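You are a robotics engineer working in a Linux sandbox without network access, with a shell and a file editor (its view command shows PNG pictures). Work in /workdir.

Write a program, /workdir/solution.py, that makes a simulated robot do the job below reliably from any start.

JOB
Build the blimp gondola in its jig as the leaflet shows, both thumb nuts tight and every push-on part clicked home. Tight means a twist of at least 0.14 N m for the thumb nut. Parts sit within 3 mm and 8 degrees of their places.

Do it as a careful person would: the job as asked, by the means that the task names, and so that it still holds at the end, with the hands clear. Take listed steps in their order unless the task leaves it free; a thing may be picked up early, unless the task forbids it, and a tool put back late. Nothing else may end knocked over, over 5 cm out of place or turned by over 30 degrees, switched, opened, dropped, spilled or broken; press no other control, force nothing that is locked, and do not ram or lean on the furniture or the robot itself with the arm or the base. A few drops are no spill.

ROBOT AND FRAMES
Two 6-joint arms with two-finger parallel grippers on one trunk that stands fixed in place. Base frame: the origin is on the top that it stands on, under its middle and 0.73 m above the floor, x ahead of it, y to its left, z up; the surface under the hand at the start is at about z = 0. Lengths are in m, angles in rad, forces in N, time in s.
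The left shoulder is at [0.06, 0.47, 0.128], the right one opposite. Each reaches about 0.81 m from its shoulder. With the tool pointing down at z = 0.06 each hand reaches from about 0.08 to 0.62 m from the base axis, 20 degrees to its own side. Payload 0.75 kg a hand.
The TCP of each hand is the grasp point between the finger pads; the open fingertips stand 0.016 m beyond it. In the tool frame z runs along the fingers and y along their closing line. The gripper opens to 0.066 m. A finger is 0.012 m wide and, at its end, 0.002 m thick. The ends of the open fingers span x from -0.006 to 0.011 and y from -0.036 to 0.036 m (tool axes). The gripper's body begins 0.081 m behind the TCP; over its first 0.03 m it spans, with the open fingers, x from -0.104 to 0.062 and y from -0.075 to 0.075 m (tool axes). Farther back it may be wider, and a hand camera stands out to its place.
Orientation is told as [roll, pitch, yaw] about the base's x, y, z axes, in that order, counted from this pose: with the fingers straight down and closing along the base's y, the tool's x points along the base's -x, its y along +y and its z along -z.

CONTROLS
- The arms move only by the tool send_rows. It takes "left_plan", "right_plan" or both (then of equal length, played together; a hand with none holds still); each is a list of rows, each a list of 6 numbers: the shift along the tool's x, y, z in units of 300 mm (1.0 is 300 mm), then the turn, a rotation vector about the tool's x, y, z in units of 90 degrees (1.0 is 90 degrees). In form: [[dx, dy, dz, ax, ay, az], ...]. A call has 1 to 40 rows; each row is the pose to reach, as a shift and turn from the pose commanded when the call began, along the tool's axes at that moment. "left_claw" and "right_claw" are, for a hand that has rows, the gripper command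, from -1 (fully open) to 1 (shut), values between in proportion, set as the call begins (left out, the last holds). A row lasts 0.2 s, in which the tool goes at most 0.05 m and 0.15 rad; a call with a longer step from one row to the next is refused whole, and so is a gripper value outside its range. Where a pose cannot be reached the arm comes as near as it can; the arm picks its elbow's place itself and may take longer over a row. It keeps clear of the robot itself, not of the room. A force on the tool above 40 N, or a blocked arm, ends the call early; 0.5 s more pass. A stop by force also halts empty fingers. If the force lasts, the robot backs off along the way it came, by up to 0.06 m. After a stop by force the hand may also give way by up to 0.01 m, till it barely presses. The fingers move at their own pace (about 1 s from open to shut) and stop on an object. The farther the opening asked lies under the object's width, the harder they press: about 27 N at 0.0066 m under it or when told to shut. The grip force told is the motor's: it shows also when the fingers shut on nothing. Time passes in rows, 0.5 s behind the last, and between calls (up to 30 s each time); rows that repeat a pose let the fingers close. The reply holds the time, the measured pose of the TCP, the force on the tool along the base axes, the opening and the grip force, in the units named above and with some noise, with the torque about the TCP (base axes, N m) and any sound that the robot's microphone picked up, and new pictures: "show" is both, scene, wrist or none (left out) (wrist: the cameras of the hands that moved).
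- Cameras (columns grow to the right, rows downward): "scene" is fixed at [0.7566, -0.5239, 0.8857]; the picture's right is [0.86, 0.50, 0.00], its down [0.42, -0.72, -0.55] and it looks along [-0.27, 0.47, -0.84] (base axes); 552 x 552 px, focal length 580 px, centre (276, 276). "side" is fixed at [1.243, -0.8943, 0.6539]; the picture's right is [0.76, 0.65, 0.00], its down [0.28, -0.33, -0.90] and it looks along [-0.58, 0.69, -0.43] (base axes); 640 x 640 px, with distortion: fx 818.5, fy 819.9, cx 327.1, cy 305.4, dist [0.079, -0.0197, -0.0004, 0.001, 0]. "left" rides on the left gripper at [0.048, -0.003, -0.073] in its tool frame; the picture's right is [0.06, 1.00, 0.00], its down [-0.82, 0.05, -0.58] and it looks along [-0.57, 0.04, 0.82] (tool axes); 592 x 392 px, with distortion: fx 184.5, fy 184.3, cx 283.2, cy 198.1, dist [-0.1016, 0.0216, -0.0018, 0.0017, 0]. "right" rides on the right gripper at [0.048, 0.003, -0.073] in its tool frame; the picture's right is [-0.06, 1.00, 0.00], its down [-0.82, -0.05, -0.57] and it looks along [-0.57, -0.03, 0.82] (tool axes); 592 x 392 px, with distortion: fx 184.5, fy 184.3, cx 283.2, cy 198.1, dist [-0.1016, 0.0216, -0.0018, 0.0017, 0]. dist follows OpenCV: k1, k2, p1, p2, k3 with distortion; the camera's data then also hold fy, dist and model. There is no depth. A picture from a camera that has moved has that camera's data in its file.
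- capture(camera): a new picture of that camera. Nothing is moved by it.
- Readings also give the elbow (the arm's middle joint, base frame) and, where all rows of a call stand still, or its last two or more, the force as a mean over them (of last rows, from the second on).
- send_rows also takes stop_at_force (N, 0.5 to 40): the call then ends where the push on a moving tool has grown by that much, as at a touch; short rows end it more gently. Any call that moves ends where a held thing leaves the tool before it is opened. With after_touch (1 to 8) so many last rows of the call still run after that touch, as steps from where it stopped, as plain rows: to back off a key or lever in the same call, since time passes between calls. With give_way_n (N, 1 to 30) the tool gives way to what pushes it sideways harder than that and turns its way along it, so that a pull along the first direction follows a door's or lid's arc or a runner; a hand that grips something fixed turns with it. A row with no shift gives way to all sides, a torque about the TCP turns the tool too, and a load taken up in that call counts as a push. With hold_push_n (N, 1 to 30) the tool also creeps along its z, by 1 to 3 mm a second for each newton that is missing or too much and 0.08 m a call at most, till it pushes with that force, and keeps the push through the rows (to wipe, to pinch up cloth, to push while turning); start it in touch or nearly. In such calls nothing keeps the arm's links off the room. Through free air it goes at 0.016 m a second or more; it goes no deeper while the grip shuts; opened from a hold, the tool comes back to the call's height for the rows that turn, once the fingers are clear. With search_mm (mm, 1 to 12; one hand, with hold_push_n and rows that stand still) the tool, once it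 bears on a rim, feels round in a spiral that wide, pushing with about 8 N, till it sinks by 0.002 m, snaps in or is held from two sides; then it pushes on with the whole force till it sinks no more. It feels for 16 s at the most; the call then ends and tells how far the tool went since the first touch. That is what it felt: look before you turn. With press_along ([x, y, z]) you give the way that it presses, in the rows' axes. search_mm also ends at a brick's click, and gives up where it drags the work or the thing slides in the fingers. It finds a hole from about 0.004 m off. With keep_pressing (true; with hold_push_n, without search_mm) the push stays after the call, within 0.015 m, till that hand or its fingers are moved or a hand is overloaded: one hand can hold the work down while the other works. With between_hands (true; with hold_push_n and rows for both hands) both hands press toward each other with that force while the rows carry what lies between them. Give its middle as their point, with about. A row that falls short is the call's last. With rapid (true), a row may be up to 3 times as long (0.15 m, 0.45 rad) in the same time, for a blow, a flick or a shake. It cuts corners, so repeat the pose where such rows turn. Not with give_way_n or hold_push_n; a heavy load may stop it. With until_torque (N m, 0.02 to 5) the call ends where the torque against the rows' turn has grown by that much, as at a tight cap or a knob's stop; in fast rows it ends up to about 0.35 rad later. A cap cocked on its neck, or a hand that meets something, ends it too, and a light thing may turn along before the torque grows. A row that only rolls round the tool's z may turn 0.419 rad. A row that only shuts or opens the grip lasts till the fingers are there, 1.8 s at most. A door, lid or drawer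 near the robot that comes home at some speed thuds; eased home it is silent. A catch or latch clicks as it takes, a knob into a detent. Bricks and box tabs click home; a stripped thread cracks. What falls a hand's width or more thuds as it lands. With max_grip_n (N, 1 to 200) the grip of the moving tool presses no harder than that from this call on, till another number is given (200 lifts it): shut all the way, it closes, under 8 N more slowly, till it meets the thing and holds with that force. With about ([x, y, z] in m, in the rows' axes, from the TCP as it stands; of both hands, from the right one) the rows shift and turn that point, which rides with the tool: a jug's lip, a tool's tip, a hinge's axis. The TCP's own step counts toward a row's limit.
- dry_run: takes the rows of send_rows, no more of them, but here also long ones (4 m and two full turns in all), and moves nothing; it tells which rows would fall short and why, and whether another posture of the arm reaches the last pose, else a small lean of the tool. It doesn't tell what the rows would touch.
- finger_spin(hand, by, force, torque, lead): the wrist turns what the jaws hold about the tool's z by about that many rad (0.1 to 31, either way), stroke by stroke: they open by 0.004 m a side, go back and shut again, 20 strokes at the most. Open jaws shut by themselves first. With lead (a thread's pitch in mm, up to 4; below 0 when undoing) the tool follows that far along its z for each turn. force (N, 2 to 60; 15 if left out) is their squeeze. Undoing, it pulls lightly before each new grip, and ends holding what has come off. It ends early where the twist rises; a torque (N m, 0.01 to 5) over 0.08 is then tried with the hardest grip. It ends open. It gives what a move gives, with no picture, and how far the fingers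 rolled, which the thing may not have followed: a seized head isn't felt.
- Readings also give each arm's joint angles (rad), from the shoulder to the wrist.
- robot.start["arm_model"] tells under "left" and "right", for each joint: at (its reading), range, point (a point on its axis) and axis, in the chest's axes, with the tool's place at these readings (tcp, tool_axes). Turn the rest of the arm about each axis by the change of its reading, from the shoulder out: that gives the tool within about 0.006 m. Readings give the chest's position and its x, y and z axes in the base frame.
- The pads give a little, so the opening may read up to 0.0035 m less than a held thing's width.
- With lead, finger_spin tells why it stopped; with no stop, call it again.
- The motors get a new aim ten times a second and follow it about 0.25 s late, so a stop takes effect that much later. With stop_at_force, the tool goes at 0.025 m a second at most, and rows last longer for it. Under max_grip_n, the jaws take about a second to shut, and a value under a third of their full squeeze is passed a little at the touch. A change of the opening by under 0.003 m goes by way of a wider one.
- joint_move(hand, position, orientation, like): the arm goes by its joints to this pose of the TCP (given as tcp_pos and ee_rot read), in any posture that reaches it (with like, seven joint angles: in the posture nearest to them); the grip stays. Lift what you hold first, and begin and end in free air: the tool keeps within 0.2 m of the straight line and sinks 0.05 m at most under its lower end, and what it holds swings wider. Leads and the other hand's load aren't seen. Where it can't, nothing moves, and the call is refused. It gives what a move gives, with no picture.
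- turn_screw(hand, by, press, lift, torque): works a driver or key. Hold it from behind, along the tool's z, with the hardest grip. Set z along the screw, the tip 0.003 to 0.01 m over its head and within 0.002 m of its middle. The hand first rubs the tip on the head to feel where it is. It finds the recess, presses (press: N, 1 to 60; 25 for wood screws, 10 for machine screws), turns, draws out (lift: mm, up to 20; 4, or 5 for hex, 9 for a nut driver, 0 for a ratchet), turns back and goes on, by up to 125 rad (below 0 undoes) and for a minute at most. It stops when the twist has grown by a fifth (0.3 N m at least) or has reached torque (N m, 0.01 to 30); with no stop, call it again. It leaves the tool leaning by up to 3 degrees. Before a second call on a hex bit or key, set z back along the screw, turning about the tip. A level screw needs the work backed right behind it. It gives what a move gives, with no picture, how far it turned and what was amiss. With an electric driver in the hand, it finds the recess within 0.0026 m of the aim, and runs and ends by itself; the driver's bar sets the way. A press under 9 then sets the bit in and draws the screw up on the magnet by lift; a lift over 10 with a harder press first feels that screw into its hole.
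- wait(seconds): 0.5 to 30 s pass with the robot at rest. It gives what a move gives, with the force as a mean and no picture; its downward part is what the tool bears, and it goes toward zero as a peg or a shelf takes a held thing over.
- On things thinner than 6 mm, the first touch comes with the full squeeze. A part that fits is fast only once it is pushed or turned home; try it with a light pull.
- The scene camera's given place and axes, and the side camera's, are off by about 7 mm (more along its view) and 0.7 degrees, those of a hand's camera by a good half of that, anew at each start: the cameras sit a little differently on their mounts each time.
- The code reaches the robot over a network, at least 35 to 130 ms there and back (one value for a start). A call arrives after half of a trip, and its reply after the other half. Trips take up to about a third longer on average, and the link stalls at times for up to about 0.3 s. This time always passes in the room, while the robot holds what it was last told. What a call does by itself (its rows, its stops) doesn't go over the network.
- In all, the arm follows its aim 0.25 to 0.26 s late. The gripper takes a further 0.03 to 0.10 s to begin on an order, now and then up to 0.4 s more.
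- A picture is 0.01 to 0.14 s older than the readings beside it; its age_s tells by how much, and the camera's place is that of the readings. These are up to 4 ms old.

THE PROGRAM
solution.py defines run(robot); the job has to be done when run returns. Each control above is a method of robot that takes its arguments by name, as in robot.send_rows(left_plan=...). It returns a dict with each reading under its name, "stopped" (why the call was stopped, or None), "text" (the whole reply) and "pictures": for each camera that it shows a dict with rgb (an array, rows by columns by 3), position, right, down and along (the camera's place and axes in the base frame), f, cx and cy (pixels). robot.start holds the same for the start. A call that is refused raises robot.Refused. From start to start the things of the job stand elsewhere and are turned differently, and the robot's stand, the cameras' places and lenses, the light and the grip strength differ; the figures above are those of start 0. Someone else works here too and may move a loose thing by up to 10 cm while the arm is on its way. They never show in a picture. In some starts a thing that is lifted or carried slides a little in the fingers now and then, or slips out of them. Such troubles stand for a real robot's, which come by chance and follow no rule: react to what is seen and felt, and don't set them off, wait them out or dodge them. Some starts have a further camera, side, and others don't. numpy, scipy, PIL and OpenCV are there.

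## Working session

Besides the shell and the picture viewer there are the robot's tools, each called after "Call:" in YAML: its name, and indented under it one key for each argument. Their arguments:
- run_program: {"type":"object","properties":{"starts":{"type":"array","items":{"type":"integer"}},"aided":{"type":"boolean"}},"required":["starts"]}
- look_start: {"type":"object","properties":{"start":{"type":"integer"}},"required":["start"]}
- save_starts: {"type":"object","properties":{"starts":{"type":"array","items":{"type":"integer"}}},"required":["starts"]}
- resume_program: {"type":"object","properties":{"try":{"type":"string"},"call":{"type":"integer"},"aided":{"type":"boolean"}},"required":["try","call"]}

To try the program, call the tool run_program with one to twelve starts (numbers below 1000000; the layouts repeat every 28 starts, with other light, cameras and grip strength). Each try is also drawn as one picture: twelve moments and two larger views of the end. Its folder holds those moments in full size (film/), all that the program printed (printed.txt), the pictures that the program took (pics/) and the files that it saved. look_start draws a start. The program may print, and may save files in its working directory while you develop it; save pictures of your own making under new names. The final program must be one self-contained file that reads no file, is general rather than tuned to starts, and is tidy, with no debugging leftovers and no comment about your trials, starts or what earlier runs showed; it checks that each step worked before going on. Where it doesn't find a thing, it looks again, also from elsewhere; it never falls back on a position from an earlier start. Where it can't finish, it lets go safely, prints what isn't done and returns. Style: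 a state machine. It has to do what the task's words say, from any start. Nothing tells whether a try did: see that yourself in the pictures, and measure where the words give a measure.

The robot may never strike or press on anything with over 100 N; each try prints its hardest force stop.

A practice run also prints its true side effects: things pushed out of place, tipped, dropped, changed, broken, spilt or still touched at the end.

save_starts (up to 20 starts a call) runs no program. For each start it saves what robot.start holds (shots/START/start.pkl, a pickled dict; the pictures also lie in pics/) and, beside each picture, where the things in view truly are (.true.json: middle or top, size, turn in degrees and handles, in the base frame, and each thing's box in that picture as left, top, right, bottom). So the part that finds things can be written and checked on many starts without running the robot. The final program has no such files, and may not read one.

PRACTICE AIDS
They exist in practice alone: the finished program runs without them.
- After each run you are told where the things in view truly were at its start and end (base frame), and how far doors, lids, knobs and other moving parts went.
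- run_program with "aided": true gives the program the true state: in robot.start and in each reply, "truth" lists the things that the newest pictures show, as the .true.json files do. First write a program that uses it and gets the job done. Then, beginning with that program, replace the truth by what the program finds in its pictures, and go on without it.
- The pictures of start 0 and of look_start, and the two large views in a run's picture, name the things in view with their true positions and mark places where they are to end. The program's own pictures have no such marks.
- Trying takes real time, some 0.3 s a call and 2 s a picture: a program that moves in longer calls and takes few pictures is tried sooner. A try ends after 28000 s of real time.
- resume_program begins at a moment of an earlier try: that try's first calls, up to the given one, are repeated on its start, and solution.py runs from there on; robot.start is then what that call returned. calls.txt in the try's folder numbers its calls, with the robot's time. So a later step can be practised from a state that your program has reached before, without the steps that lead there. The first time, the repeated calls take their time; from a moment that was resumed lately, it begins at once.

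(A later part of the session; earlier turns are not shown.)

```bash
cd /workdir/src; cat i_planning.py k_stock.py
```

```text
TIP_CORNERS = np.array([(-0.003, 0, 0.016), (0.008, 0, 0.016)])
LEANS = np.radians(np.arange(-35, 64, 3.5))
FULL_OPENING = 0.066
HOVER = 0.04
REGRASP_COST = 3.0

# Where the pads take a part, in mm and degrees; a hold that doesn't fit is good only for moving it on the table.
Hold = collections.namedtuple("Hold", "x y z heading width cost fits", defaults=(0.0, True))
HOLDS = {
    "hull": [Hold(x, 0, 10, 0, 56, abs(x + 3) / 15) for x in (-33, -18, -3, 12, 27)]
            + [Hold(18, 0, 38, a, 5, 2.5) for a in range(0, 180, 20)],
    "battery": [Hold(x, 0, 13, 0, 34, abs(x) / 10) for x in (-22, -12, 0, 12, 22)] + [Hold(0, 0, 8, 90, 62, 4, False)],
    "slug": [Hold(0, 0, 20, 0, 14)],
    "spacer": [Hold(0, 0, 6, 0, 14), Hold(0, 0, 9, 0, 14, 0.5), Hold(-2, 0, 9, 0, 14, 2, False)],
    "lying slug": [Hold(x, 0, 2, 0, 14, abs(x) / 12) for x in (-11, -6, 0, 6, 11)] + [Hold(0, 0, 2, 90, 30, 2, False)],
    "lying spacer": [Hold(0, 0, 2, 0, 14), Hold(0, 0, 2, 90, 16, 2, False)],
    "boom": [Hold(0, s * y, 3, 90, 12, y / 40, y > 40) for s in SIDES for y in (5, 20, 48, 70)]
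            + [Hold(0, s * 100, 14, a, 8, 2 + abs(a) / 15, False) for s in SIDES for a in (-30, -15, 0, 15, 30)],
    "board": [Hold(x, 0, 2, 0, 50, abs(x) / 10) for x in (-15, 0, 15)] + [Hold(0, 0, 4, 90, 32, 2)],
    "nut": [Hold(0, 0, 3, 0, 22), Hold(0, 0, 5, 0, 22, 0.2), Hold(-3, 0, 6, 0, 22, 2, False)],
    "fin": [Hold(-3, 0, 6, 0, 6), Hold(-6, 0, 16, 0, 6, 1), Hold(-10, 0, 26, 0, 6, 2.5), Hold(-15, 0, 35, 0, 6, 5)],
    "camera": [Hold(0, 0, 10, 0, 24), Hold(2, 0, 16, 0, 24, 0.5), Hold(6, 0, 16, 0, 24, 1.2), Hold(6, 0, 19, 0, 24, 2.5),
               Hold(3, 0, 15, 90, 26, 2), Hold(3, 0, 18, 90, 26, 3)],
    "gyro": [Hold(0, 0, 10, 0, 26), Hold(0, 0, 10, 90, 16, 0.5)],
    "green pod": [Hold(0, 0, 4, 0, 24), Hold(0, 0, 17, 0, 18, 1)],
    "duct": [Hold(0, 0, 10, 0, 58), Hold(0, 0, 16, 0, 58, 0.7)],
    "black propeller": [Hold(0, 0, 9, a, 14, abs(a - 90) / 90) for a in range(0, 180, 15)],
}
HOLDS.update({"radio": HOLDS["gyro"], "red pod": HOLDS["green pod"], "orange propeller": HOLDS["black propeller"]})
Move = collections.namedtuple("Move", "hand grasp source target final")


class Grasp:
    """A pose of the tool in a part's axes, leaning about the closing line, with its lowest tip at the hold's height."""

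    def __init__(self, hold, flipped, lean):
        rotation = aimed(np.zeros(3), np.radians(hold.heading) + flipped * np.pi, lean)[:3, :3]
        position = np.array([hold.x, hold.y, hold.z]) * MM
        position -= np.r_[(rotation @ PAD)[:2], (TIP_CORNERS @ rotation[2]).min()]
        self.tool, self.hold, self.lean, self.width = frame(rotation, position), hold, lean, hold.width * MM
        self.opening, self.release = min(self.width + 0.013, FULL_OPENING), self.width + 0.008
        self.cost = hold.cost + (lean / 0.55) ** 2 + 0.5 * (lean < 0)


def grasps_of(kind):
    """All grasps in which a part stays clear of the gripper's body, and the fingers close on nothing but the hold."""
    def clear(grasp):
        x, y, z = apply(inverse(grasp.tool), SHAPES[kind].points).T / MM
        back, front, inner, outer = (np.interp(-z, -FINGER_OUTLINE[:, 0], column) for column in FINGER_OUTLINE.T[1:])
        beside = np.abs(y) - grasp.hold.width / 2
        pinched = (z < 16) & (x > back) & (x < front) & (beside > inner + 2) & (beside < outer + 7)
        return not pinched.any() and ((z > np.where(np.abs(x) < 27, -55, -67)) | (x > 68)).all()

    flips = (0, 1) if period(kind) > np.pi else (0,)
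    leans = LEANS if len(HOLDS[kind]) * len(equivalents(period(kind))) < 10 else LEANS[::2]
    return list(filter(clear, (Grasp(hold, flipped, lean) for hold in HOLDS[kind] for flipped in flips for lean in leans)))


def equivalents(spacing):
    """The turns about the vertical that leave a part as good as it was."""
    return np.array([flat(0, 0, yaw) for yaw in np.arange(0, 2 * np.pi - 0.01, spacing or np.pi / 12)])


def tool_costs(world, space, hand, tools, opening):
    """How awkward each of many tool poses is; infinite where the arm can't hold it or come down to it."""
    poses = tools.reshape(-1, 4, 4)
    joints, higher = world.joints_for(hand, poses), world.joints_for(hand, frame(None, UP * HOVER) @ poses)
    costs = np.full(len(joints), np.inf)
    rows = np.flatnonzero(within_limits(joints) & within_limits(higher) & (np.abs(joints - higher).max(1) < 0.6))
    for some in np.array_split(rows, 1 + len(rows) // 1000) if len(rows) else ():
        q = joints[some]
        room = space.room_for(world.link_balls(hand, q), poses[some], *hand_points(opening))
        strain = (np.maximum(0.8 - q[:, 2], 0) / 0.3) ** 2 + (np.maximum(0.6 - q[:, 4], 0) / 0.3) ** 2
        costs[some] = np.array([np.inf, 9.0, 2.5, 0.6, 0.0])[room] + strain + 0.3 * q[:, 3] ** 2 + 0.02 * q[:, 5] ** 2
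    return costs.reshape(tools.shape[:-2])


class Options:
    """What each hand and grasp costs on a part at each of some poses, turned as suits that grasp best."""

    def __init__(self, world, space, kind, grasps, poses, final=False):
        def cost(hand, grasp):
            openings = ((grasp.release, 0), (grasp.width, 5)) if final else ((grasp.opening, 0),)
            return np.min([tool_costs(world, space, hand, self.turned @ grasp.tool, opening) + toll for opening, toll in openings], 0)

        self.turned = np.asarray(poses)[:, None] @ equivalents(period(kind))
        costs = np.array([cost(hand, grasp) for hand in HANDS for grasp in grasps])
        self.costs, self.turns = costs.min(-1).T, costs.argmin(-1).T

    def pose(self, place, choice):
        return self.turned[place, self.turns[place, choice]]


def resting_places(space, thing, mat):
    """Poses on the free mat at which a part can be put down, in random order, and a cost for the tight ones."""
    free = cv2.distanceTransform(np.uint8((space.layers[0] == 0) & mat), cv2.DIST_L2, 3) * MM
    outline = thing.shape.points[::1 + len(thing.shape.points) // 150]
    spots = np.array(list(itertools.product(np.arange(0.24, 0.65, 0.02), np.arange(-0.4, 0.45, 0.02), [0])))
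    places = []
    for yaw in np.arange(0, max(period(thing.kind), 1e-3), np.pi / 12):
        cells = map_cells(spots[:, None] + outline @ rot_z(yaw).T)
        gaps = free[cells[..., 1], cells[..., 0]].min(1)
        places += [(x, y, yaw, max(0.025 - gap, 0) * 100) for (x, y, _), gap in zip(spots, gaps) if gap > 0.01]
    return RANDOM.permutation(places)


def standing_places(space, thing, mat):
    """Poses on the free mat in which a toppled part stands upright again."""
    roomiest = sorted(resting_places(space, thing, mat), key=lambda place: place[3])[:300]
    return [flat(x, y, 2 * yaw) @ inverse(TOPPLED[thing.kind][1]) for x, y, yaw, _ in roomiest]


def plan_move(world, now, later, thing, goals, mat, shunned):
    """The cost of bringing a part to one of its goals, by way of the table if need be, and the first move of that plan.

    The part is fetched in the space of now and fitted in the space of later; where they differ, it must rest in between.
    """
    grasps = grasps_of(thing.kind)
    choices = list(itertools.product(HANDS, grasps))
    shunned = [move for move in shunned if any(np.linalg.norm((end - thing.pose)[:3, 3]) < 0.015 for end in (move.source, move.target))]
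    own = np.array([grasp.cost + 3 * sum(hand == move.hand and np.abs(grasp.tool - move.grasp.tool).max() < 0.15 for move in shunned)
                    for hand, grasp in choices])
    first, last = Options(world, now, thing.kind, grasps, [thing.pose]), Options(world, later, thing.kind, grasps, goals, True)
    fetching, fitting = first.costs[0] + own, np.where([grasp.hold.fits for _, grasp in choices], last.costs.min(0), np.inf)

    def plan(cost, end, place=None):
        k = (fetching + (fitting if end is last else end.costs[place])).argmin()
        target = end.pose(last.costs[:, k].argmin() if end is last else place, k)
        return cost, Move(*choices[k], first.pose(0, k), target, end is last and thing.kind not in TOPPLED)

    best = plan((fetching + fitting).min() if now is later else np.inf, last)
    if best[0] < REGRASP_COST + 1.5 or thing.kind == "fin" or np.isinf(fetching.min() + fitting.min()):
        return best
    places, count = resting_places(now, thing, mat), 200000 // len(grasps) // len(equivalents(period(thing.kind)))
    for batch in np.array_split(places, 1 + len(places) // count) if len(places) else ():
        poses, toll = [flat(x, y, yaw) for x, y, yaw, _ in batch], REGRASP_COST + batch[:, 3]
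        between = Options(world, now, thing.kind, grasps, poses)
        resting = between if now is later else Options(world, later, thing.kind, grasps, poses)
        there, onward = (between.costs + fetching).min(1) + toll, (resting.costs + fitting + own).min(1)
        via = (between.costs + own + (onward + toll)[:, None]).min(0)
        totals = there + np.minimum(onward, (between.costs + via).min(1))
        best = min(best, plan(totals.min(), between, totals.argmin()), key=lambda option: option[0])
        if np.isfinite(best[0]):
            break
    return best


def plan_strokes(world, space, nut):
    """The hand, the grasp and the turns about the stud with which a nut is best screwed down."""
    yaws, plans = np.radians(np.arange(360, -360, -12)), []
    turned = nut @ np.array([flat(0, 0, yaw) for yaw in yaws])
    for hand, grasp in itertools.product(HANDS, grasps_of("nut")):
        costs = tool_costs(world, space, hand, turned @ grasp.tool, grasp.opening)
        for count in (19, 15, 13, 11, 9, 7, 5, 3):
            worst = np.lib.stride_tricks.sliding_window_view(costs, count).max(1)
            plans.append((worst.min() + grasp.cost + 22 / count, hand, grasp, yaws[worst.argmin():][:count]))
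    return min(plans, key=lambda plan: plan[0])


def plan_lookout(world, space, spot, turn):
    """The nearer hand, and joint angles at which its camera looks at a spot on the table from one side; None if none."""
    hand = min(HANDS, key=lambda side: np.linalg.norm(spot - SHOULDERS[side][:2]))
    heading = np.arctan2(*(spot - SHOULDERS[hand][:2])[::-1]) + turn
    tools = np.array([aimed(np.r_[spot - back * rot_z(heading)[:2, 0], height], heading, lean) for height in (0.11, 0.15)
                      for back, lean in ((0.05, 0.0), (0.04, -0.2), (0.08, 0.3), (0.12, 0.5), (0.17, 0.6))])
    costs = tool_costs(world, space, hand, tools, FULL_OPENING) + 0.1 * np.arange(len(tools))
    return hand, world.joints_for(hand, tools[costs.argmin()]) if costs.min() < 2.5 else None
Shot = collections.namedtuple("Shot", "source picture reading")
GRID_CELL = 0.004
LOOKALIKES = ("spacer", "black propeller")


def sights(world, shots):
    """For each shot the world at that time, the view, and the camera's pose as it is known now."""
    for shot in shots:
        earlier, view = world.at(shot.reading), View(shot.picture)
        yield earlier, shot.source, view, earlier.camera(shot.source, view)


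def ratings(world, shots, things):
    """How well each of these things fits the pictures that show it best; None where none shows it."""
    votes = [[] for _ in things]
    for earlier, source, view, camera in sights(world, shots):
        known = grown(covered(view, camera, earlier.bodies(source)), 1)
        for thing, tally in zip(things, votes):
            middle = apply(thing.pose, thing.shape.centre)
            scale = view.focal[0] / np.linalg.norm(middle - camera[:3, 3])
            if scale > 380 and view.inside(view.project(camera, middle), 8):
                body, others = (thing.shape, thing.pose), in_line(camera, thing.shape, thing.pose, earlier.bodies(source, thing))
                edges = Edges(view, camera, [body] + others, [0], spacing=3)
                rows = np.flatnonzero(edges.clear)
                if len(rows) >= 8:
                    shifts = np.array(list(itertools.product((-1, 0, 1), repeat=2)))[:, None]
                    outline = agreement(view, edges, edges.pixels[rows] + shifts, 0.6, rows).mean(1).max()
                    score = (outline + colour_fit(view, camera, body, others)) / 2 - 0.6 * crowding(view, camera, body, known)
                    tally.append((len(rows), score))
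    best = [np.array(sorted(tally, reverse=True)[:4]) for tally in votes]
    return [np.average(tally[:, 1], weights=tally[:, 0]) if len(tally) else None for tally in best]


def missing(world, kit):
    return list((collections.Counter(kit) - collections.Counter(upright(thing.kind) for thing in world.things)).elements())


def assign(world, kit, offers, scores, least):
    """Gives each missing kind one of the places offered, so that all together fit best."""
    kinds, places = missing(world, kit), []
    table = np.zeros((len(kinds), len(offers)))
    chosen = {}
    for offer, score in sorted(zip(offers, scores), key=lambda pair: -(pair[1] or 0)):
        spot = offer.pose[:2, 3]
        if (score or 0) > least and all(thing.shape.gap((inverse(thing.pose) @ offer.pose)[:3, 3]) > 0.003 for thing in world.things):
            near = [k for k, place in enumerate(places) if np.linalg.norm(place - spot) < 0.018]
            places += [] if near else [spot]
            column = near[0] if near else len(places) - 1
            for row in np.flatnonzero([kind == upright(offer.kind) for kind in kinds]):
                table[row, column] = table[row, column] or score
                chosen.setdefault((row, column), offer)
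    for cell in zip(*linear_sum_assignment(table ** 2, maximize=True)):
        if cell in chosen:
            thing = chosen[cell]
            world.put(thing, thing.pose, flat_doubt(0.002, 0.05 * (period(thing.kind) > 0)))


def take_stock(world, shots, kit, suspects=(), least=0.3, toppled=()):
    """Looks in the pictures for what is missing from the kit, and for better places for doubtful things."""
    doubtful = [thing for thing, rating in zip(suspects, ratings(world, shots, suspects))
                if (rating or 0) < 0.62 or thing.kind in LOOKALIKES]
    for thing in doubtful:
        world.forget(thing)
    for large in (True, False):
        kinds = [kind for kind in missing(world, kit) if (SHAPES[kind].radius > 0.04) == large]
        kinds += [kind for kind in toppled if upright(kind) in kinds]
        offers = [thing for thing in doubtful if thing.kind in kinds]
        for earlier, source, view, camera in sights(world, shots if kinds else ()):
            bodies = earlier.bodies(source)
            known = grown(covered(view, camera, bodies), 1)
            for kind in sorted(set(kinds)):
                for guess in candidates(view, camera, kind, known, kinds.count(kind) + 2):
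                    if sum(np.linalg.norm(offer.pose[:2, 3] - guess[:2, 3]) < 0.012 for offer in offers if offer.kind == kind) < 4:
                        score, pose = match(view, camera, kind, guess, bodies, known)
                        offers += [Thing(kind, pose)] if score > 0.35 else []
        if offers:
            assign(world, kit, offers, ratings(world, shots, offers), least)


def chart(world, shots):
    """Maps of the mat, and of the likely height of whatever else takes up the table."""
    bare = blocked = False
    for earlier, source, view, camera in sights(world, shots):
        places, pixels, seen = on_grid(view, camera, 0.0, GRID_CELL)
        hidden = sample(grown(covered(view, camera, earlier.bodies(source)), 3), pixels) > 0
        other = sample(foreign(off_mat(view, camera)), pixels)
        bare, blocked = bare | (seen & ~hidden & (other < 0.3)), blocked | (seen & ~hidden & (other > 0.6))
    for thing in world.things:
        bare |= thing.shape.gap(apply(inverse(thing.pose), places)) < 0.01
    bare |= (cv2.morphologyEx(np.uint8(bare), cv2.MORPH_CLOSE, np.ones((7, 7))) > 0) & ~blocked
    clutter = cv2.morphologyEx(np.uint8(blocked & ~bare), cv2.MORPH_OPEN, np.ones((3, 3)))
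    heights = np.minimum(cv2.distanceTransform(clutter, cv2.DIST_L2, 3) * 3 * GRID_CELL, 0.06) / MM
    x, y = (places[0, 0, :2] - MAP_ORIGIN) / MM
    return [cv2.warpAffine(grid, np.array([[GRID_CELL / MM, 0, x], [0, GRID_CELL / MM, y]]), MAP_SIZE[::-1]).astype(kind)
            for grid, kind in ((np.uint8(bare), bool), (heights, np.int16))]
```

```bash
cd /workdir/src; sed -n 1,250p m_job.py
```

```text
LOOKOUTS = [(0.44, 0.22, 0.18, -0.9, 0.0), (0.50, 0.16, 0.14, -0.1, 0.3), (0.44, 0.12, 0.15, -1.7, 0.0),
            (0.38, 0.34, 0.15, -1.3, -0.25), (0.36, 0.40, 0.16, 0.0, -0.15), (0.54, 0.38, 0.14, 0.6, 0.15)]

# A part's place on its base and the depth to which it goes in or on, in mm.
Step = collections.namedtuple("Step", "name kind base place depth finish")
STEPS = [
    Step("hull", "hull", "jig", (0, 0, 8), 10, "lay"),
    Step("battery", "battery", "hull", (-24, 0, 20), 10, "lay"),
    Step("port slug", "slug", "hull", (66, 13, 16), 14, "lay"),
    Step("starboard slug", "slug", "hull", (66, -13, 16), 14, "lay"),
    Step("rear spacer", "spacer", "hull", (-66, 0, 30), 27, "lay"),
    Step("front spacer", "spacer", "hull", (18, 0, 30), 27, "lay"),
    Step("boom", "boom", "hull", (40, 0, 22), 8, "push"),
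    Step("board", "board", "hull", (-24, 0, 46), 11, "lay"),
    Step("rear nut", "nut", "hull", (-66, 0, 48), 9, "screw"),
    Step("front nut", "nut", "hull", (18, 0, 48), 9, "screw"),
    Step("fin", "fin", "hull", (-99.4, 0, 24), 12, "push"),
    Step("camera", "camera", "hull", (94, 0, 18), 8, "push"),
    Step("gyro", "gyro", "board", (-14, 0, 2), 8, "push"),
    Step("radio", "radio", "board", (14, 0, 2), 8, "push"),
    Step("green pod", "green pod", "boom", (0, -100, 12), 10, "push"),
    Step("red pod", "red pod", "boom", (0, 100, 12), 10, "push"),
    Step("starboard duct", "duct", "green pod", (0, 0, 14), 17, "lay"),
    Step("port duct", "duct", "red pod", (0, 0, 14), 17, "lay"),
    Step("black propeller", "black propeller", "green pod", (0, 0, 31.5), 9.5, "push"),
    Step("orange propeller", "orange propeller", "red pod", (0, 0, 31.5), 9.5, "push"),
]
# The pushes in N before and after feeling for the hole once more.
PUSHES = {"lay": ([8], [8]), "push": ([7, 11, 15], [15, 19, 23, 27])}
ASIDES = np.array([(0, 0), (0, 0), (0.8, 0), (-0.4, 0.7), (-0.4, -0.7)])
TIGHT, NEAR_SEAT = 0.14, 0.002
MOST_SETBACKS = 10
IN_HAND = np.diag([0.012, 0.025, 0.012, 0.001, 0.0003, 0.001]) ** 2
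SLID = np.diag([0.02, 0.08, 0.02, 0.003, 0.0003, 0.003]) ** 2
IN_JIG = np.diag([0.001, 0.001, 0.005, 0.0005, 0.0005, 0.0001]) ** 2
JOGGED = np.diag([0.02, 0.02, 0.015, 0.002, 0.002, 0.002]) ** 2


class Job:
    """The state machine: each state is a method that returns the next one."""

    def __init__(self, robot):
        self.robot, self.world = robot, World(robot.start)
        self.arms = {hand: Arm(robot, self.world, hand) for hand in HANDS}
        self.mat, self.clutter = np.zeros(MAP_SIZE, bool), np.zeros(MAP_SIZE, np.int16)
        self.steps, self.fitted, self.accessible, self.shunned, self.clues = list(STEPS), {}, set(), [], []
        self.thing = self.move = self.arm = None
        self.may_lie = ["lying slug"]
        self.attempts = self.setbacks = 0

    # What is known of the table

    def kit(self):
        parted = any(thing.kind == "stand" for thing in self.world.things)
        return ["jig"] + [step.kind for step in STEPS if step.kind != "fin"] + (["stand", "fin"] if parted else ["fin in stand"])

    def loose(self, kind):
        return [thing for thing in self.world.things if thing.kind == kind and thing not in self.fitted.values()]

    def gondola(self):
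        return [thing for name, thing in self.fitted.items() if name != "jig"]

    def goal(self, index=0):
        """The place of the part for one of the steps ahead."""
        places = {name: thing.pose for name, thing in self.fitted.items()}
        for step in self.steps[:index + 1]:
            places[step.name] = places[step.base] @ frame(None, np.array(step.place) * MM)
        return places[self.steps[index].name]

    def space(self, without=None, ahead=0):
        """The table without one thing, as it will be so many steps ahead."""
        used_up = {step.kind for step in self.steps[:ahead]} - {step.kind for step in self.steps[ahead:]}
        gone = [without] + [thing for kind in used_up for thing in self.loose(kind)]
        bodies = [(thing.shape, thing.pose) for thing in self.world.things if thing.hand is None and thing not in gone]
        bodies += [(SHAPES[step.kind], self.goal(index)) for index, step in enumerate(self.steps[:ahead])]
        return Space(bodies, self.world.leaflet, self.clutter, max([0] + [self.world.where(thing)[1, 3] for thing in self.world.things]))

    def register(self):
        """Books newly found things."""
        for thing in list(self.world.things):
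            if thing.kind == "fin in stand":
                thing.become("stand")
                self.world.put_on(Thing("fin"), raised(thing.pose, 0.018), flat_doubt(0.001, 0.02), thing)
            if thing.kind == "jig":
                self.fitted["jig"] = thing

    def look(self, reply):
        """Takes in the working hand's picture and tells how well it shows the part."""
        world, thing, hand = self.world, self.thing, self.arm.hand
        astray = flat_doubt(0.004, 0.15 * (period(thing.kind) > 0)) + JOGGED * (thing.pose[2, 3] > 0.004)
        roll = np.r_[thing.pose[:3, 2], 0, 0, 0] * 0.35 * ("propeller" in thing.kind)
        suspects = [([thing], SLID + np.outer(roll, roll) if thing.hand else astray), (self.gondola(), JOGGED)]
        before, readings = world.belief(), []
        for glare in (False, True):
            world.believe(before)
            fits = world.observe(hand, View(reply["pictures"][hand], glare), suspects)
            readings.append((fit_of([thing], fits).score, world.belief()))
            if readings[0][0] > 0.3 or not any(PALETTE.index(solid.colour) in GLOSSY for solid in thing.shape.solids):
                break
        score, belief = max(readings, key=lambda reading: reading[0])
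        world.believe(belief)
        return score

    def shoot(self, space, hand, joints):
        """Takes a picture with a hand's camera from these joint angles."""
        self.take_turn(hand)
        reply = self.arm.travel(space, joints, FULL_OPENING, show="wrist")
        self.world.observe(hand, View(reply["pictures"][hand]))
        return Shot(hand, reply["pictures"][hand], reply)

    def shoot_scene(self):
        self.take_turn(None)
        return Shot("scene", self.robot.capture(camera="scene")["pictures"]["scene"], self.world.reading)

    def feel_free(self):
        """After a touch, the part may sit otherwise in the fingers and the gondola otherwise in the jig."""
        self.world.loosen([self.thing], IN_HAND)
        self.world.loosen(self.gondola(), IN_JIG)

    def take_turn(self, hand):
        """Parks every arm but this one."""
        for arm in self.arms.values():
            if arm.hand != hand and np.abs(arm.joints() - PARKED).max() > 0.1:
                self.arm = arm
                arm.travel(self.space(), PARKED)
        self.arm = self.arms.get(hand, self.arm)

    def target(self):
        """Where the held part is to go, turned as the plan has it."""
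        if not self.move.final:
            return self.move.target
        goal, spacing = self.goal(), period(self.thing.kind)
        yaw = yaw_of(inverse(goal) @ self.move.target)
        return goal @ flat(0, 0, np.round(yaw / spacing) * spacing if spacing else yaw)

    def over_target(self, height, aside=(0, 0)):
        """The tool's pose when the part is so many mm above and beside its target."""
        return shifted(self.target(), np.r_[aside, height] * MM) @ inverse(self.thing.pose)

    def offset(self):
        """How far the part is from its target, in mm along the base axes."""
        return (self.world.where(self.thing) - self.target())[:3, 3] / MM

    # The states

    def survey(self):
        """Looks the whole table over, which also shows the errors of arms and cameras."""
        world, view = self.world, View(self.robot.start["pictures"]["scene"])
        world.leaflet = find_leaflet(view, view.told)[1]
        shots = [self.shoot_scene()]
        view = View(shots[0].picture)
        for _, kind, pose in discover(view, view.told, missing(world, self.kit()), world.bodies("scene")):
            world.spot(Thing(kind), pose, "scene", view)
        world.observe("scene", view)
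        space = self.space()
        for (hand, side), (x, y, z, heading, lean) in itertools.product(zip(HANDS, (1, -1)), LOOKOUTS):
            goal = solve(hand, aimed((x, side * y, z), side * heading, lean))
            if space.room_for(world.link_balls(hand, goal[None]), forward(hand, goal)[None], *hand_points(FULL_OPENING))[0] == ROOMY:
                shots.append(self.shoot(space, hand, goal))
        world.leaflet = find_leaflet(view, world.camera("scene", view))[1]
        take_stock(world, shots, self.kit(), list(world.things))
        self.mat, self.clutter = chart(world, shots)
        self.register()
        trace("missing", missing(world, self.kit()))
        return self.search if missing(world, self.kit()) else self.choose

    def search(self):
        """Looks for what is missing: where it was last, where something lies unexplained, then anywhere."""
        world, space = self.world, self.space()
        unexplained = RANDOM.permutation(np.argwhere(self.clutter[110:1230, 220:760]))[:2, ::-1] * MM + MAP_ORIGIN + [0.22, 0.11]
        anywhere = RANDOM.permutation(list(itertools.product((0.36, 0.62), (-0.32, -0.05, 0.2, 0.45)))) + RANDOM.normal(0, 0.02, (8, 2))
        for count, spot in enumerate([*self.clues, *unexplained, *anywhere]):
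            lookouts = [plan_lookout(world, space, spot, turn) for turn in RANDOM.normal([-0.8, 0, 0.8], 0.15)]
            shots = [self.shoot(space, hand, joints) for hand, joints in lookouts if joints is not None]
            known = len(world.things)
            take_stock(world, shots + ([self.shoot_scene()] if count == 1 else []), self.kit(), least=0.5, toppled=self.may_lie)
            for thing in world.things[known:]:
                cv2.circle(self.clutter, map_cells(thing.pose[:3, 3]).tolist(), round(thing.shape.radius / MM) + 15, 0, -1)
            self.register()
            trace("searched", spot, len(shots), missing(world, self.kit()))
            if not missing(world, self.kit()):
                break
        else:
            self.setbacks += 3
        self.clues = []
        return self.choose

    def choose(self):
        """Plans the next move: the part for the next step, unless another must first be got out of the way."""
        if not self.steps or self.setbacks > MOST_SETBACKS:
            return self.finish
        step = self.steps[0]
        if "jig" not in self.fitted:
            raise Setback("the jig wasn't found")
        if step.name in self.fitted:
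            return self.screw
        plans, parts = self.plans_to_stand_up() or self.plans_to_make_way(), self.loose(step.kind)
        started = [thing for thing in parts if np.linalg.norm((thing.pose - self.goal())[:3, 3]) < 0.02]
        for thing in [] if plans else started or parts:
            space = self.space(thing)
            plans.append((*plan_move(self.world, space, space, thing, [self.goal()], self.mat, self.shunned), thing))
        cost, move, thing = min(plans, key=lambda plan: plan[0], default=(np.inf, None, None))
        if np.isinf(cost):
            self.clutter //= 2
            raise Setback(f"no {step.kind} was found within reach")
        trace("=== plan", step.name, thing.kind, round(cost, 1), move.hand, move.grasp.hold[:4], round(np.degrees(move.grasp.lean)), move.source[:2, 3] * 1e3, move.target[:2, 3] * 1e3, move.final)
        self.thing, self.move, self.attempts, thing.pose = thing, move, 0, move.source
        return self.approach

    def plans_to_stand_up(self):
        """Plans that set a toppled part upright."""
        spaces = {thing: self.space(thing) for thing in self.world.things if thing.kind in TOPPLED}
        return [(*plan_move(self.world, space, space, thing, standing_places(space, thing, self.mat), self.mat, self.shunned), thing)
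                for thing, space in spaces.items()]

    def plans_to_make_way(self):
        """Plans that move a part from where the growing gondola would cut it off from its place."""
        plans = []
        for kind, index in {step.kind: index for index, step in enumerate(self.steps)}.items():
            for thing in self.loose(kind) if index and kind != "fin" else ():
                if thing not in self.accessible:
                    task, later = (thing, [self.goal(index)], self.mat, self.shunned), self.space(thing, index)
                    waiting = plan_move(self.world, later, later, *task)[0]
                    cost, move = plan_move(self.world, self.space(thing), later, *task) if waiting > 7 else (np.inf, None)
                    if cost + 2.4 < waiting:
                        plans.append((cost, move, thing))
                    elif np.isfinite(waiting):
                        self.accessible.add(thing)
        return plans

    def approach(self):
        """Brings the open hand over the part and makes sure that it is there."""
        thing, grasp = self.thing, self.move.grasp
        self.take_turn(self.move.hand)
        self.world.loosen([thing], flat_doubt(0.001, 0.15 if "propeller" in thing.kind else 0.02 * (period(thing.kind) > 0)))
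        hover = self.world.joints_for(self.arm.hand, raised(thing.pose @ grasp.tool, HOVER))
        seen = self.look(self.arm.travel(self.space(), hover, grasp.opening, show="wrist"))
        if seen > 0.1:
            close = np.clip(thing.shape.high[2] - grasp.hold.z * MM + 0.003, 0.008, 0.025)
            seen = self.look(self.arm.glide(raised(thing.pose @ grasp.tool, close), show="wrist"))
        if seen <= 0.1:
            raise Setback(f"the {thing.kind} isn't where it was")
        return self.grip

    def grip(self):
        """Takes hold of the part and lifts it."""
        arm, thing, grasp = self.arm, self.thing, self.move.grasp
        tool = thing.pose @ grasp.tool
        arm.glide(raised(tool, 0.003))
        for _ in range(3):
```

```bash
cd /workdir/src; sed -n 251,500p m_job.py
```

```text
            if arm.miss(tool)[1] > 0.008:
                raise Setback(f"the fingers didn't come down beside the {thing.kind}")
            arm.glide(tool)
            trace("grip miss", np.array(arm.miss(tool)) * 1e3)
            if max(arm.miss(tool)) < 0.0013:
                break
        slip = twist_between(np.eye(4), inverse(tool) @ arm.tool()) * [0, 1, 0, 1, 0, 1]
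        arm.set_fingers(0.0)
        if not arm.holds(grasp.width):
            raise Setback(f"the fingers closed to {arm.width():.4f} m on the {thing.kind}")
        self.world.put(thing, inverse(grasp.tool @ nudged(np.eye(4), slip)), IN_HAND, arm.hand)
        before = thing.pose  # dev
        self.look(arm.glide(raised(arm.tool(), HOVER), show="wrist"))
        trace("in hand change", twist_between(before, thing.pose) * [57, 57, 57, 1e3, 1e3, 1e3])
        return self.carry

    def carry(self):
        """Brings the part over its target."""
        depth = self.steps[0].depth if self.move.final else 0
        hover = self.world.joints_for(self.arm.hand, self.over_target(depth + 22))
        reply = self.arm.travel(self.space(), hover, show="wrist")
        if not self.arm.holds(self.move.grasp.width):
            raise Setback(f"the {self.thing.kind} has left the fingers")
        self.world.loosen([self.thing], IN_HAND / 4)
        self.look(reply)
        trace("hover", self.offset())
        return self.insert if self.move.final else self.set_down

    def set_down(self):
        """Puts the part down for a new grasp."""
        arm, thing = self.arm, self.thing
        arm.glide(self.over_target(4))
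        arm.glide(self.over_target(-2), free=False)
        arm.relax()
        trace("on mat", self.offset())
        held = self.world.where(thing)
        pose = flat(*held[:2, 3], yaw_of(held), self.target()[2, 3])
        arm.open_from(self.move.grasp.width, self.move.grasp.opening)
        if tilt_of(held) > 1:
            pose = flat(*apply(held, thing.shape.centre)[:2])
            thing.become(upright(thing.kind))
        self.world.put(thing, pose, flat_doubt(0.002, 0.03 * (period(thing.kind) > 0)))
        self.look(arm.glide(raised(arm.tool(), HOVER + 0.005), show="wrist"))
        return self.choose

    def insert(self):
        """Lines the part up over its place and gets it started there."""
        arm, step = self.arm, self.steps[0]
        if self.attempts == len(ASIDES):
            raise Setback(f"the {step.name} didn't go in")
        aside, self.attempts, arm.heard = ASIDES[self.attempts], self.attempts + 1, ""
        self.look(arm.glide(self.over_target(step.depth + 6), show="wrist"))
        trace("near", self.offset())
        for _ in range(3):
            arm.glide(self.over_target(step.depth + 2.5, aside))
            trace("nearer", self.offset())
            if np.linalg.norm(self.offset()[:2] - aside) < 0.8:
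                break
        arm.glide(self.over_target(step.depth - 4.5, aside), step=0.003, free=False)
        trace("entering", self.offset())
        for coax in (arm.press, arm.search):
            if self.offset()[2] > step.depth - 2.5:
                coax(6)
                trace(coax.__name__, self.offset())
                if not arm.anchored:
                    self.feel_free()
                    self.look(arm.relax(show="wrist"))
                    trace("seen", self.offset())
        if self.offset()[2] > step.depth - 2.5:
            return self.insert
        return self.release if step.finish == "screw" else self.seat

    def seat(self):
        """Pushes the part home, and no harder than it takes."""
        arm, step = self.arm, self.steps[0]

        def home():
            return "snap" in arm.heard if step.finish == "push" else self.offset()[2] < 1.5

        def push(forces):
            for force in forces:
                if not home() and self.offset()[2] > -3 and np.hypot(*self.offset()[:2]) < 4:
                    arm.press(force)
                    trace("pressed", force, self.offset())

        arm.glide(self.over_target(-1), step=0.004, free=False)
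        trace("down", self.offset())
        if step.finish == "lay":
            arm.press(5)
        push(PUSHES[step.finish][0])
        on_rim = not home() and self.offset()[2] > max(2.5, step.depth - 7) and not arm.search(6)
        trace("on rim", on_rim, self.offset())
        push(() if on_rim else PUSHES[step.finish][1])
        self.feel_free()
        self.look(arm.relax(show="wrist"))
        trace("seen", self.offset())
        return self.release if home() or step.finish == "lay" and self.offset()[2] < 2.5 else self.insert

    def release(self):
        """Lets go of the part in the gondola and makes sure that it stays there."""
        arm, step, thing, grasp = self.arm, self.steps[0], self.thing, self.move.grasp
        height = self.offset()[2] * (step.finish == "screw")
        arm.relax()
        arm.open_from(grasp.width, grasp.release)
        doubt = np.diag([0.004, 0.004, 0.01 * (period(thing.kind) > 0), 0.0005, 0.0005, 0.0007]) ** 2
        pose = self.target() if period(thing.kind) else self.goal()
        self.world.put_on(thing, raised(pose, height * MM), doubt, self.fitted[step.base])
        seen = self.look(arm.glide(raised(arm.tool(), HOVER + 0.005), show="wrist"))
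        trace("released", self.offset(), seen)
        if step.finish != "push" and np.linalg.norm(self.offset() - height * UP) > 2.8:
            raise Setback(f"the {step.name} didn't stay in its place")
        self.fitted[step.name] = thing
        return self.screw if step.finish == "screw" else self.next_step

    def screw(self):
        """Runs the nut down stroke by stroke, turning the hand about the stud, till several grips have felt it tight."""
        nut = self.thing
        cost, hand, grasp, yaws = plan_strokes(self.world, self.space(nut), self.goal())
        trace("=== strokes", round(cost, 1), hand, grasp.hold.z, round(np.degrees(grasp.lean)), np.degrees(yaws[[0, -1]]))
        if np.isinf(cost):
            raise Setback("no hand can turn the nut")
        self.take_turn(hand)
        arm, twists, turns, heights, tight = self.arm, collections.defaultdict(list), [0.0], [], 0

        def height():
            return (nut.pose - self.goal())[2, 3]

        def stroke(lower=0.0):
            return [raised(self.goal(), height() - lower) @ flat(0, 0, yaw) @ grasp.tool for yaw in yaws]

        def turn_to(end):
            """One piece of a stroke: the twist beyond the arm's own friction, and how far the hand was dragged aside."""
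            before = arm.tool() - stroke()[end - 2]
            reply = arm.sweep(stroke(0.001)[end - 1:end + 1])
            lever = (arm.tool() - self.goal())[:3, 3]
            twists[end].append((reply[hand + "_torque"] + np.cross(lever, reply[hand + "_wrist_force"]))[2])
            self.truth = [(t["yaw"], t["centre"][2]) for t in reply.get("truth", []) if "nut" in t["name"]]  # dev
            return twists[end][-1] - np.median(twists[end][:5]), np.linalg.norm((arm.tool() - stroke()[end] - before)[:2, 3])

        arm.travel(self.space(), self.world.joints_for(hand, raised(stroke()[0], 0.025)), grasp.opening)
        while tight < 3:
            if turns[-1] > 12:
                raise Setback("the nut doesn't get tight")
            self.world.loosen([nut], np.diag([0, 0, 0, 0, 0, 0.0007]) ** 2)
            if len(turns) % 2:
                self.world.loosen(self.gondola(), IN_JIG)
                self.look(arm.glide(stroke()[0], show="wrist"))
            heights.append(height())
            if height() < NEAR_SEAT and np.interp(turns[-1] - 2, turns, heights, left=1.0) - height() < 0.0005:
                trace("nut has stopped sinking")
                break
            arm.set_fingers(0.0)
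            if not arm.holds(grasp.width):
                raise Setback(f"the fingers closed to {arm.width():.4f} m on the nut")
            felt = []  # dev
            for end in range(2, len(yaws), 2):
                twist, dragged = turn_to(end)
                felt.append(f"{twist:.2f}/{dragged * 1e3:.1f}")  # dev
                if height() < NEAR_SEAT and (twist >= TIGHT or dragged > 0.0025):
                    tight += twist >= TIGHT
                    break
            turns.append(turns[-1] + (yaws[0] - yaws[end]) / (2 * np.pi))
            trace("stroke", len(heights), "height", round(height() * 1e3, 2), "turns", round(turns[-1], 2), *felt, "tight", tight, self.truth)
            arm.set_fingers(grasp.opening)
            arm.sweep(stroke()[end::-1], rapid=True)
        self.look(arm.glide(raised(arm.tool(), HOVER), show="wrist"))
        trace("screwed", height() * 1e3)
        return self.next_step

    def next_step(self):
        self.steps.pop(0)
        self.shunned, self.setbacks, self.thing, self.move = [], 0, None, None
        return self.choose

    def recover(self):
        """Gets the hand clear. A part that it still holds goes back to where it lay; one that has gone is looked for."""
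        arm, thing, move, world = self.arm, self.thing, self.move, self.world
        self.shunned += [move] if move else []
        if thing is not None and thing.hand and arm.holds(move.grasp.width):
            arm.glide(raised(arm.tool(), 0.03))
            self.move = move._replace(target=move.source, final=False)
            return self.carry
        lost = thing is not None and thing.hand is not None
        if lost:
            self.clues, self.may_lie = [arm.tool()[:2, 3], move.source[:2, 3]], list(TOPPLED)
            world.forget(thing)
        if arm.tool()[2, 3] < 0.14:
            arm.set_fingers(move.grasp.opening if move else FULL_OPENING)
            reply = arm.glide(raised(arm.tool(), 0.03), show="wrist")
            if thing in world.things and self.look(reply) < 0.2:
                self.clues = [thing.pose[:2, 3]] * 2
                for gone in [thing] + self.loose("stand") * (thing.kind == "fin"):
                    world.forget(gone)
        if thing not in world.things:
            self.fitted = {name: other for name, other in self.fitted.items() if other is not thing}
            self.thing = self.move = None
        if not self.mat.any():
            return self.survey
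        return self.search if missing(world, self.kit()) else self.choose

    def let_go(self):
        """Opens the hand as low as it gets, when nothing else has helped."""
        with contextlib.suppress(Setback):
            if self.arm.load():
                self.arm.glide(raised(self.arm.tool(), -self.world.where(self.thing)[2, 3]), free=False, stop_at_force=12)
        self.arm.set_fingers(FULL_OPENING)
        self.arm.glide(raised(self.arm.tool(), HOVER))
        return self.finish

    def finish(self):
        self.take_turn(None)

    def advance(self, state):
        """Runs one state and returns the next."""
        try:
            return state()
        except (Setback, self.robot.Refused) as setback:
            print(f"Setback: {setback}.")
            trace("SETBACK", setback)
            self.setbacks += 1
            if state in (self.let_go, self.finish):
                return None
            return self.recover if self.setbacks <= MOST_SETBACKS + 2 else self.let_go


def run(robot):
    job = Job(robot)
    state = job.survey
    while state is not None:
        state = job.advance(state)
    print("Not done: " + ", ".join(step.name for step in job.steps) if job.steps else "The gondola is built.")
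```

```bash
cd /workdir/src; cat j_arm.py e_kinematics.py
```

```text
PARKED = np.array([0.0, -0.45, 1.65, 0.0, 1.6, 0.0])
STIFFNESS = np.array([250.0, 245.0, 310.0, 110.0, 110.0, 110.0])
SAG = np.radians([[0, 0, 0], [2.6, 2.2, 0.9], [0, 1.25, 0.5], [0, 0, 0], [0, 0, 0.8], [0, 0, 0]])
DEAD_BAND = np.radians([0.12, 0.13, 0.1, 0.12, 0.14, 0.13])


def command_for(hand, joints, way=0.0):
    """What soft joints must be told to end at these angles, each coming in the given way (-1 to 1)."""
    elbow, wrist, tool = links(hand, joints)
    sag = SAG @ np.diff([SHOULDERS[hand], elbow, wrist, tool[:3, 3]], axis=0) @ [np.cos(joints[0]), np.sin(joints[0]), 0]
    return joints - sag + way * (DEAD_BAND + 0.52 * np.abs(sag))


def jacobian(hand, joints):
    tool = forward(hand, joints)
    return np.transpose([twist_between(tool, forward(hand, joints + step)) for step in np.eye(6) * 1e-5]) / 1e-5


class Setback(Exception):
    """Something didn't go as it should, and the step has to be taken up anew."""


class Arm:
    """Moves one arm, and keeps track of the joint angles that it was last told."""

    def __init__(self, robot, world, hand):
        self.robot, self.world, self.hand = robot, world, hand
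        self.command, self.anchored, self.trim = command_for(hand, self.joints()), False, np.zeros(3)
        self.heard = ""

    def joints(self):
        return solve(self.hand, tool_in(self.world.reading, self.hand))

    def tool(self):
        return self.world.tool(self.hand)

    def width(self):
        return self.world.reading[self.hand + "_grip_width"]

    def holds(self, width):
        return -0.005 < self.width() - width < 0.003 and self.world.reading[self.hand + "_grasp_force"] > 5

    def load(self):
        return next((thing for thing in self.world.things if thing.hand == self.hand), None)

    def call(self, control, **arguments):
        reply = getattr(self.robot, control)(**arguments)
        self.world.note(reply)
        self.heard += "".join(line for line in reply["text"].splitlines() if line.startswith("heard"))
        return reply

    def anchor(self):
        """Rows are relative, so after a stop or a push the command is pinned down by an absolute move."""
        self.command = command_for(self.hand, self.joints())
        pose = forward(self.hand, self.command)
        self.call("joint_move", hand=self.hand, position=pose[:3, 3].tolist(),
                  orientation=Rotation.from_matrix(pose[:3, :3] @ TOOL_DOWN).as_euler("xyz").tolist(),
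                  like=list(self.world.reading[self.hand + "_joint angles"]))
        self.anchored = True

    def play(self, path, opening=None, **options):
        """Commands these joint angles row by row."""
        if opening is not None:
            options[self.hand + "_claw"] = float(np.clip(1 - 2 * opening / FULL_OPENING, -1, 1))
        while True:
            start, before, rows = inverse(forward(self.hand, self.command)), self.joints(), []
            for joints in path[:40]:
                twist = twist_between(np.eye(4), start @ forward(self.hand, joints))
                if np.linalg.norm(twist[:3]) > 2.6:
                    break
                rows.append(np.r_[twist[3:] / 0.3, twist[:3] / (np.pi / 2)].tolist())
            self.command, path, was = path[len(rows) - 1], path[len(rows):], self.command
            shown = {} if not path else {"show": "none"}
            reply = self.call("send_rows", **{self.hand + "_plan": rows, **options, **shown})
            if reply["stopped"] or "hold_push_n" in options:
                self.command, self.anchored = was + self.joints() - before, False
            if reply["stopped"] and "hold_push_n" not in options and "until_torque" not in options:
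                raise Setback(f"the {self.hand} arm was stopped: {reply['stopped']}")
            if reply["stopped"] or not path:
                return reply

    def riding(self, opening):
        """Points on the hand and on what it holds, with the room that each needs."""
        points, grades = hand_points(opening)
        thing = self.load()
        if thing is not None:
            more = apply(thing.pose, thing.shape.points[::1 + len(thing.shape.points) // 200])
            points, grades = np.vstack([points, more]), np.r_[grades, np.ones(len(more), int)]
        return points, grades

    def travel(self, space, goal, opening=None, **options):
        """Goes to joint angles by the lowest arch that clears everything."""
        if not self.anchored:
            self.anchor()
        start, (points, grades) = self.joints(), self.riding(opening or self.width())

        def lifted(joints, height):
            while apply(self.world.tool_at(self.hand, joints), points)[:, 2].min() < height and joints[2] > JOINT_LOW[2]:
                backing = joints[1] > -0.6 and joints[1] * abs(np.sin(joints[0])) > -0.25
                joints = joints - 0.02 * np.eye(6)[1 if backing else 2]
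            return joints

        best = -1
        for height in (0.09, 0.11, 0.13, 0.16, 0.2, 0.25, 0.3, 0.36):
            ends = lifted(start, height), lifted(goal, height)
            lower = np.array(rows_between(self.hand, *ends, 0.008, 0.04)) + [0, 0.025, 0, 0, 0, 0]
            tools = np.array([self.world.tool_at(self.hand, joints) for joints in lower])
            room = space.room_for(self.world.link_balls(self.hand, lower), tools, points, grades).min()
            room *= tools[:, 2, 3].min() > height - 0.04
            if room > best or best == 0:
                best, (first, second) = room, ends
            if best == ROOMY:
                break
        trace("arch", height, best)
        self.trim = np.zeros(3)
        corners = [self.command, command_for(self.hand, first, np.sign(first - start)), command_for(self.hand, second),
                   command_for(self.hand, goal, np.sign(goal - second))]
        path = [joints for a, b, step in zip(corners, corners[1:], (0.03, 0.045, 0.025))
                for joints in rows_between(self.hand, a, b, step) + [b]]
        return self.play(path + path[-1:], opening, **options)

    def follow(self, commands, **options):
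        path, last = [], self.command
        for joints in commands:
            path, last = path + rows_between(self.hand, last, joints, swing=0.3 if "rapid" in options else 0.135), joints
        return self.play(path, **options)

    def sweep(self, poses, **options):
        """Leads the tool through these poses, one for each row."""
        if not self.anchored:
            self.anchor()
        start, way = self.joints(), self.world.joints_for(self.hand, np.array([self.tool()] + poses))
        recent = way[1:] - way[np.maximum(np.arange(len(poses)) - 3, 0)]
        slopes = jacobian(self.hand, start)
        trim = np.linalg.solve(slopes.T @ slopes + 0.05 ** 2 * np.eye(6), slopes[3:].T @ self.trim)
        commands = [command_for(self.hand, start + joints - way[0], np.clip(change / 0.001, -1, 1)) + trim
                    for joints, change in zip(way[1:], recent)]
        return self.follow(commands + commands[-1:], **options)

    def glide(self, pose, step=0.008, free=True, **options):
        """Goes straight to a pose of the tool; in free air it learns by how much it misses."""
        if not self.anchored:
            self.anchor()
        here = self.tool()
        twist = twist_between(here, pose)
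        count = int(max(np.linalg.norm(twist[3:]) / step, np.linalg.norm(twist[:3]) / 0.05)) + 1
        reply = self.sweep([nudged(here, twist * (k + 1) / count) for k in range(count)], **options)
        if free:
            self.trim += 0.35 * np.clip(pose[:3, 3] - self.tool()[:3, 3], -0.003, 0.003)
        return reply

    def miss(self, pose):
        """How far the tool is from a pose, sideways and in height."""
        offset = pose[:3, 3] - self.tool()[:3, 3]
        return np.hypot(*offset[:2]), abs(offset[2])

    def set_fingers(self, opening, **options):
        return self.play([self.command] * 6, opening, **options)

    def open_from(self, width, opening):
        """Lets go of a part; fingers that meet something come back from it, so as not to hold on by their backs."""
        self.set_fingers(opening)
        if self.width() < min(opening, FULL_OPENING) - 0.0015:
            trace("FINGERS BLOCKED", self.width(), opening)
            self.set_fingers((self.width() + width) / 2)

    def press(self, force, hold=3, **options):
        """Bends the soft joints just so that the tool pushes straight down without tipping."""
        joints = self.joints()
        bend = jacobian(self.hand, joints)[5] * -force / STIFFNESS
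        pushing = command_for(self.hand, joints, np.sign(bend) * 0.4) + bend
        return self.follow(list(np.linspace(self.command, pushing, int(force / 2.5) + 2)[1:]) + [pushing] * hold, **options)

    def relax(self, **options):
        """Takes all push off the tool."""
        if not self.anchored:
            self.anchor()
        resting = command_for(self.hand, self.joints(), [0, 0.5, 0, 0, 0, 0])
        return self.follow(list(np.linspace(self.command, resting, 4)[1:]) + [resting], **options)

    def search(self, force):
        """Feels for the hole whose rim the part bears on, and tells whether the part is now in it."""
        down = -forward(self.hand, self.command)[2, :3]
        return bool(self.play([self.command] * 8, hold_push_n=force, press_along=down.tolist(), search_mm=4)["stopped"])
HANDS = ("left", "right")
SHOULDERS = {"left": np.array([0.06, 0.47, 0.128]), "right": np.array([0.06, -0.47, 0.128])}
UPPER_ARM = np.array([0.0595, 0.0, 0.3])
FOREARM, HAND_LENGTH = 0.3, 0.1998
PAD = np.array([0.0023, 0.0, 0.012])
ELBOW_BEND = np.arctan2(UPPER_ARM[0], UPPER_ARM[2])
JOINT_LOW = np.array([-2.2, -1.7, 0.42, -2.2, 0.25, -2.95])
JOINT_HIGH = np.array([2.2, 1.195, 2.75, 2.2, 2.1, 2.95])


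def joints_in(reply, hand):
    """The six joint angles, counted the same way for both arms."""
    sign = -1 if hand == "left" else 1
    return np.delete(reply[hand + "_joint angles"], 2) * [sign, 1, 1, sign, 1, sign]


def tool_in(reply, hand):
    return frame(Rotation.from_euler("xyz", reply[hand + "_ee_rot"]).as_matrix() @ TOOL_DOWN, reply[hand + "_tcp_pos"])


def links(hand, joints):
    """Elbow, wrist and tool pose at these joint angles."""
    upper = rot_z(joints[0]) @ rot_y(joints[1])
    lower = upper @ rot_y(joints[2])
    tool = lower @ rot_z(joints[3]) @ rot_y(joints[4]) @ rot_z(joints[5])
    elbow = SHOULDERS[hand] + upper @ UPPER_ARM
    wrist = elbow + lower[:, 2] * FOREARM
    return elbow, wrist, frame(tool, wrist + tool[:, 2] * HAND_LENGTH)


def forward(hand, joints):
    return links(hand, joints)[2]


def solve(hand, poses):
    """Joint angles for one or many tool poses; beyond reach, those of the stretched arm."""
    x, y, z = np.moveaxis(poses[..., :3, 3] - poses[..., :3, 2] * HAND_LENGTH - SHOULDERS[hand], -1, 0)
    upper, far = np.linalg.norm(UPPER_ARM), x * x + y * y + z * z
    bend = np.arccos(np.clip((far - upper ** 2 - FOREARM ** 2) / (2 * upper * FOREARM), -1, 1))
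    swing = np.arctan2(y, x)
    rise = np.arctan2(np.hypot(x, y), z) - np.arctan2(FOREARM * np.sin(bend), upper + FOREARM * np.cos(bend))
    c, s, cp, sp = np.cos(swing), np.sin(swing), np.cos(rise + bend), np.sin(rise + bend)
    lower = np.stack([np.stack(row, -1) for row in ((c * cp, s * cp, -sp), (-s, c, 0 * c), (c * sp, s * sp, cp))], -2)
    m = lower @ poses[..., :3, :3]
    return np.stack([swing, rise - ELBOW_BEND, bend + ELBOW_BEND, np.arctan2(m[..., 1, 2], m[..., 0, 2]),
                     np.arccos(np.clip(m[..., 2, 2], -1, 1)), np.arctan2(m[..., 2, 1], -m[..., 2, 0])], -1)


def within_limits(joints):
    return ((joints > JOINT_LOW) & (joints < JOINT_HIGH)).all(-1)


def aimed(position, heading, lean):
    """Tool pose whose fingers lean from straight down toward the heading, which the camera then faces too."""
    return frame(rot_z(heading) @ rot_y(-lean) @ TOOL_DOWN, position)


def rows_between(hand, start, end, step=0.045, swing=0.135):
    """Joint angles from start to end, close enough together to be played as rows."""
    count = 1
    while True:
        joints = np.linspace(start, end, count + 1)
        poses = [forward(hand, q) for q in joints]
        sizes = np.linalg.norm([twist_between(a, b).reshape(2, 3) for a, b in zip(poses, poses[1:])], axis=2)
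        excess = (sizes.max(0) / [swing, step]).max()
        if excess <= 1:
            return list(joints[1:])
        count = max(count + 1, int(count * excess))
```

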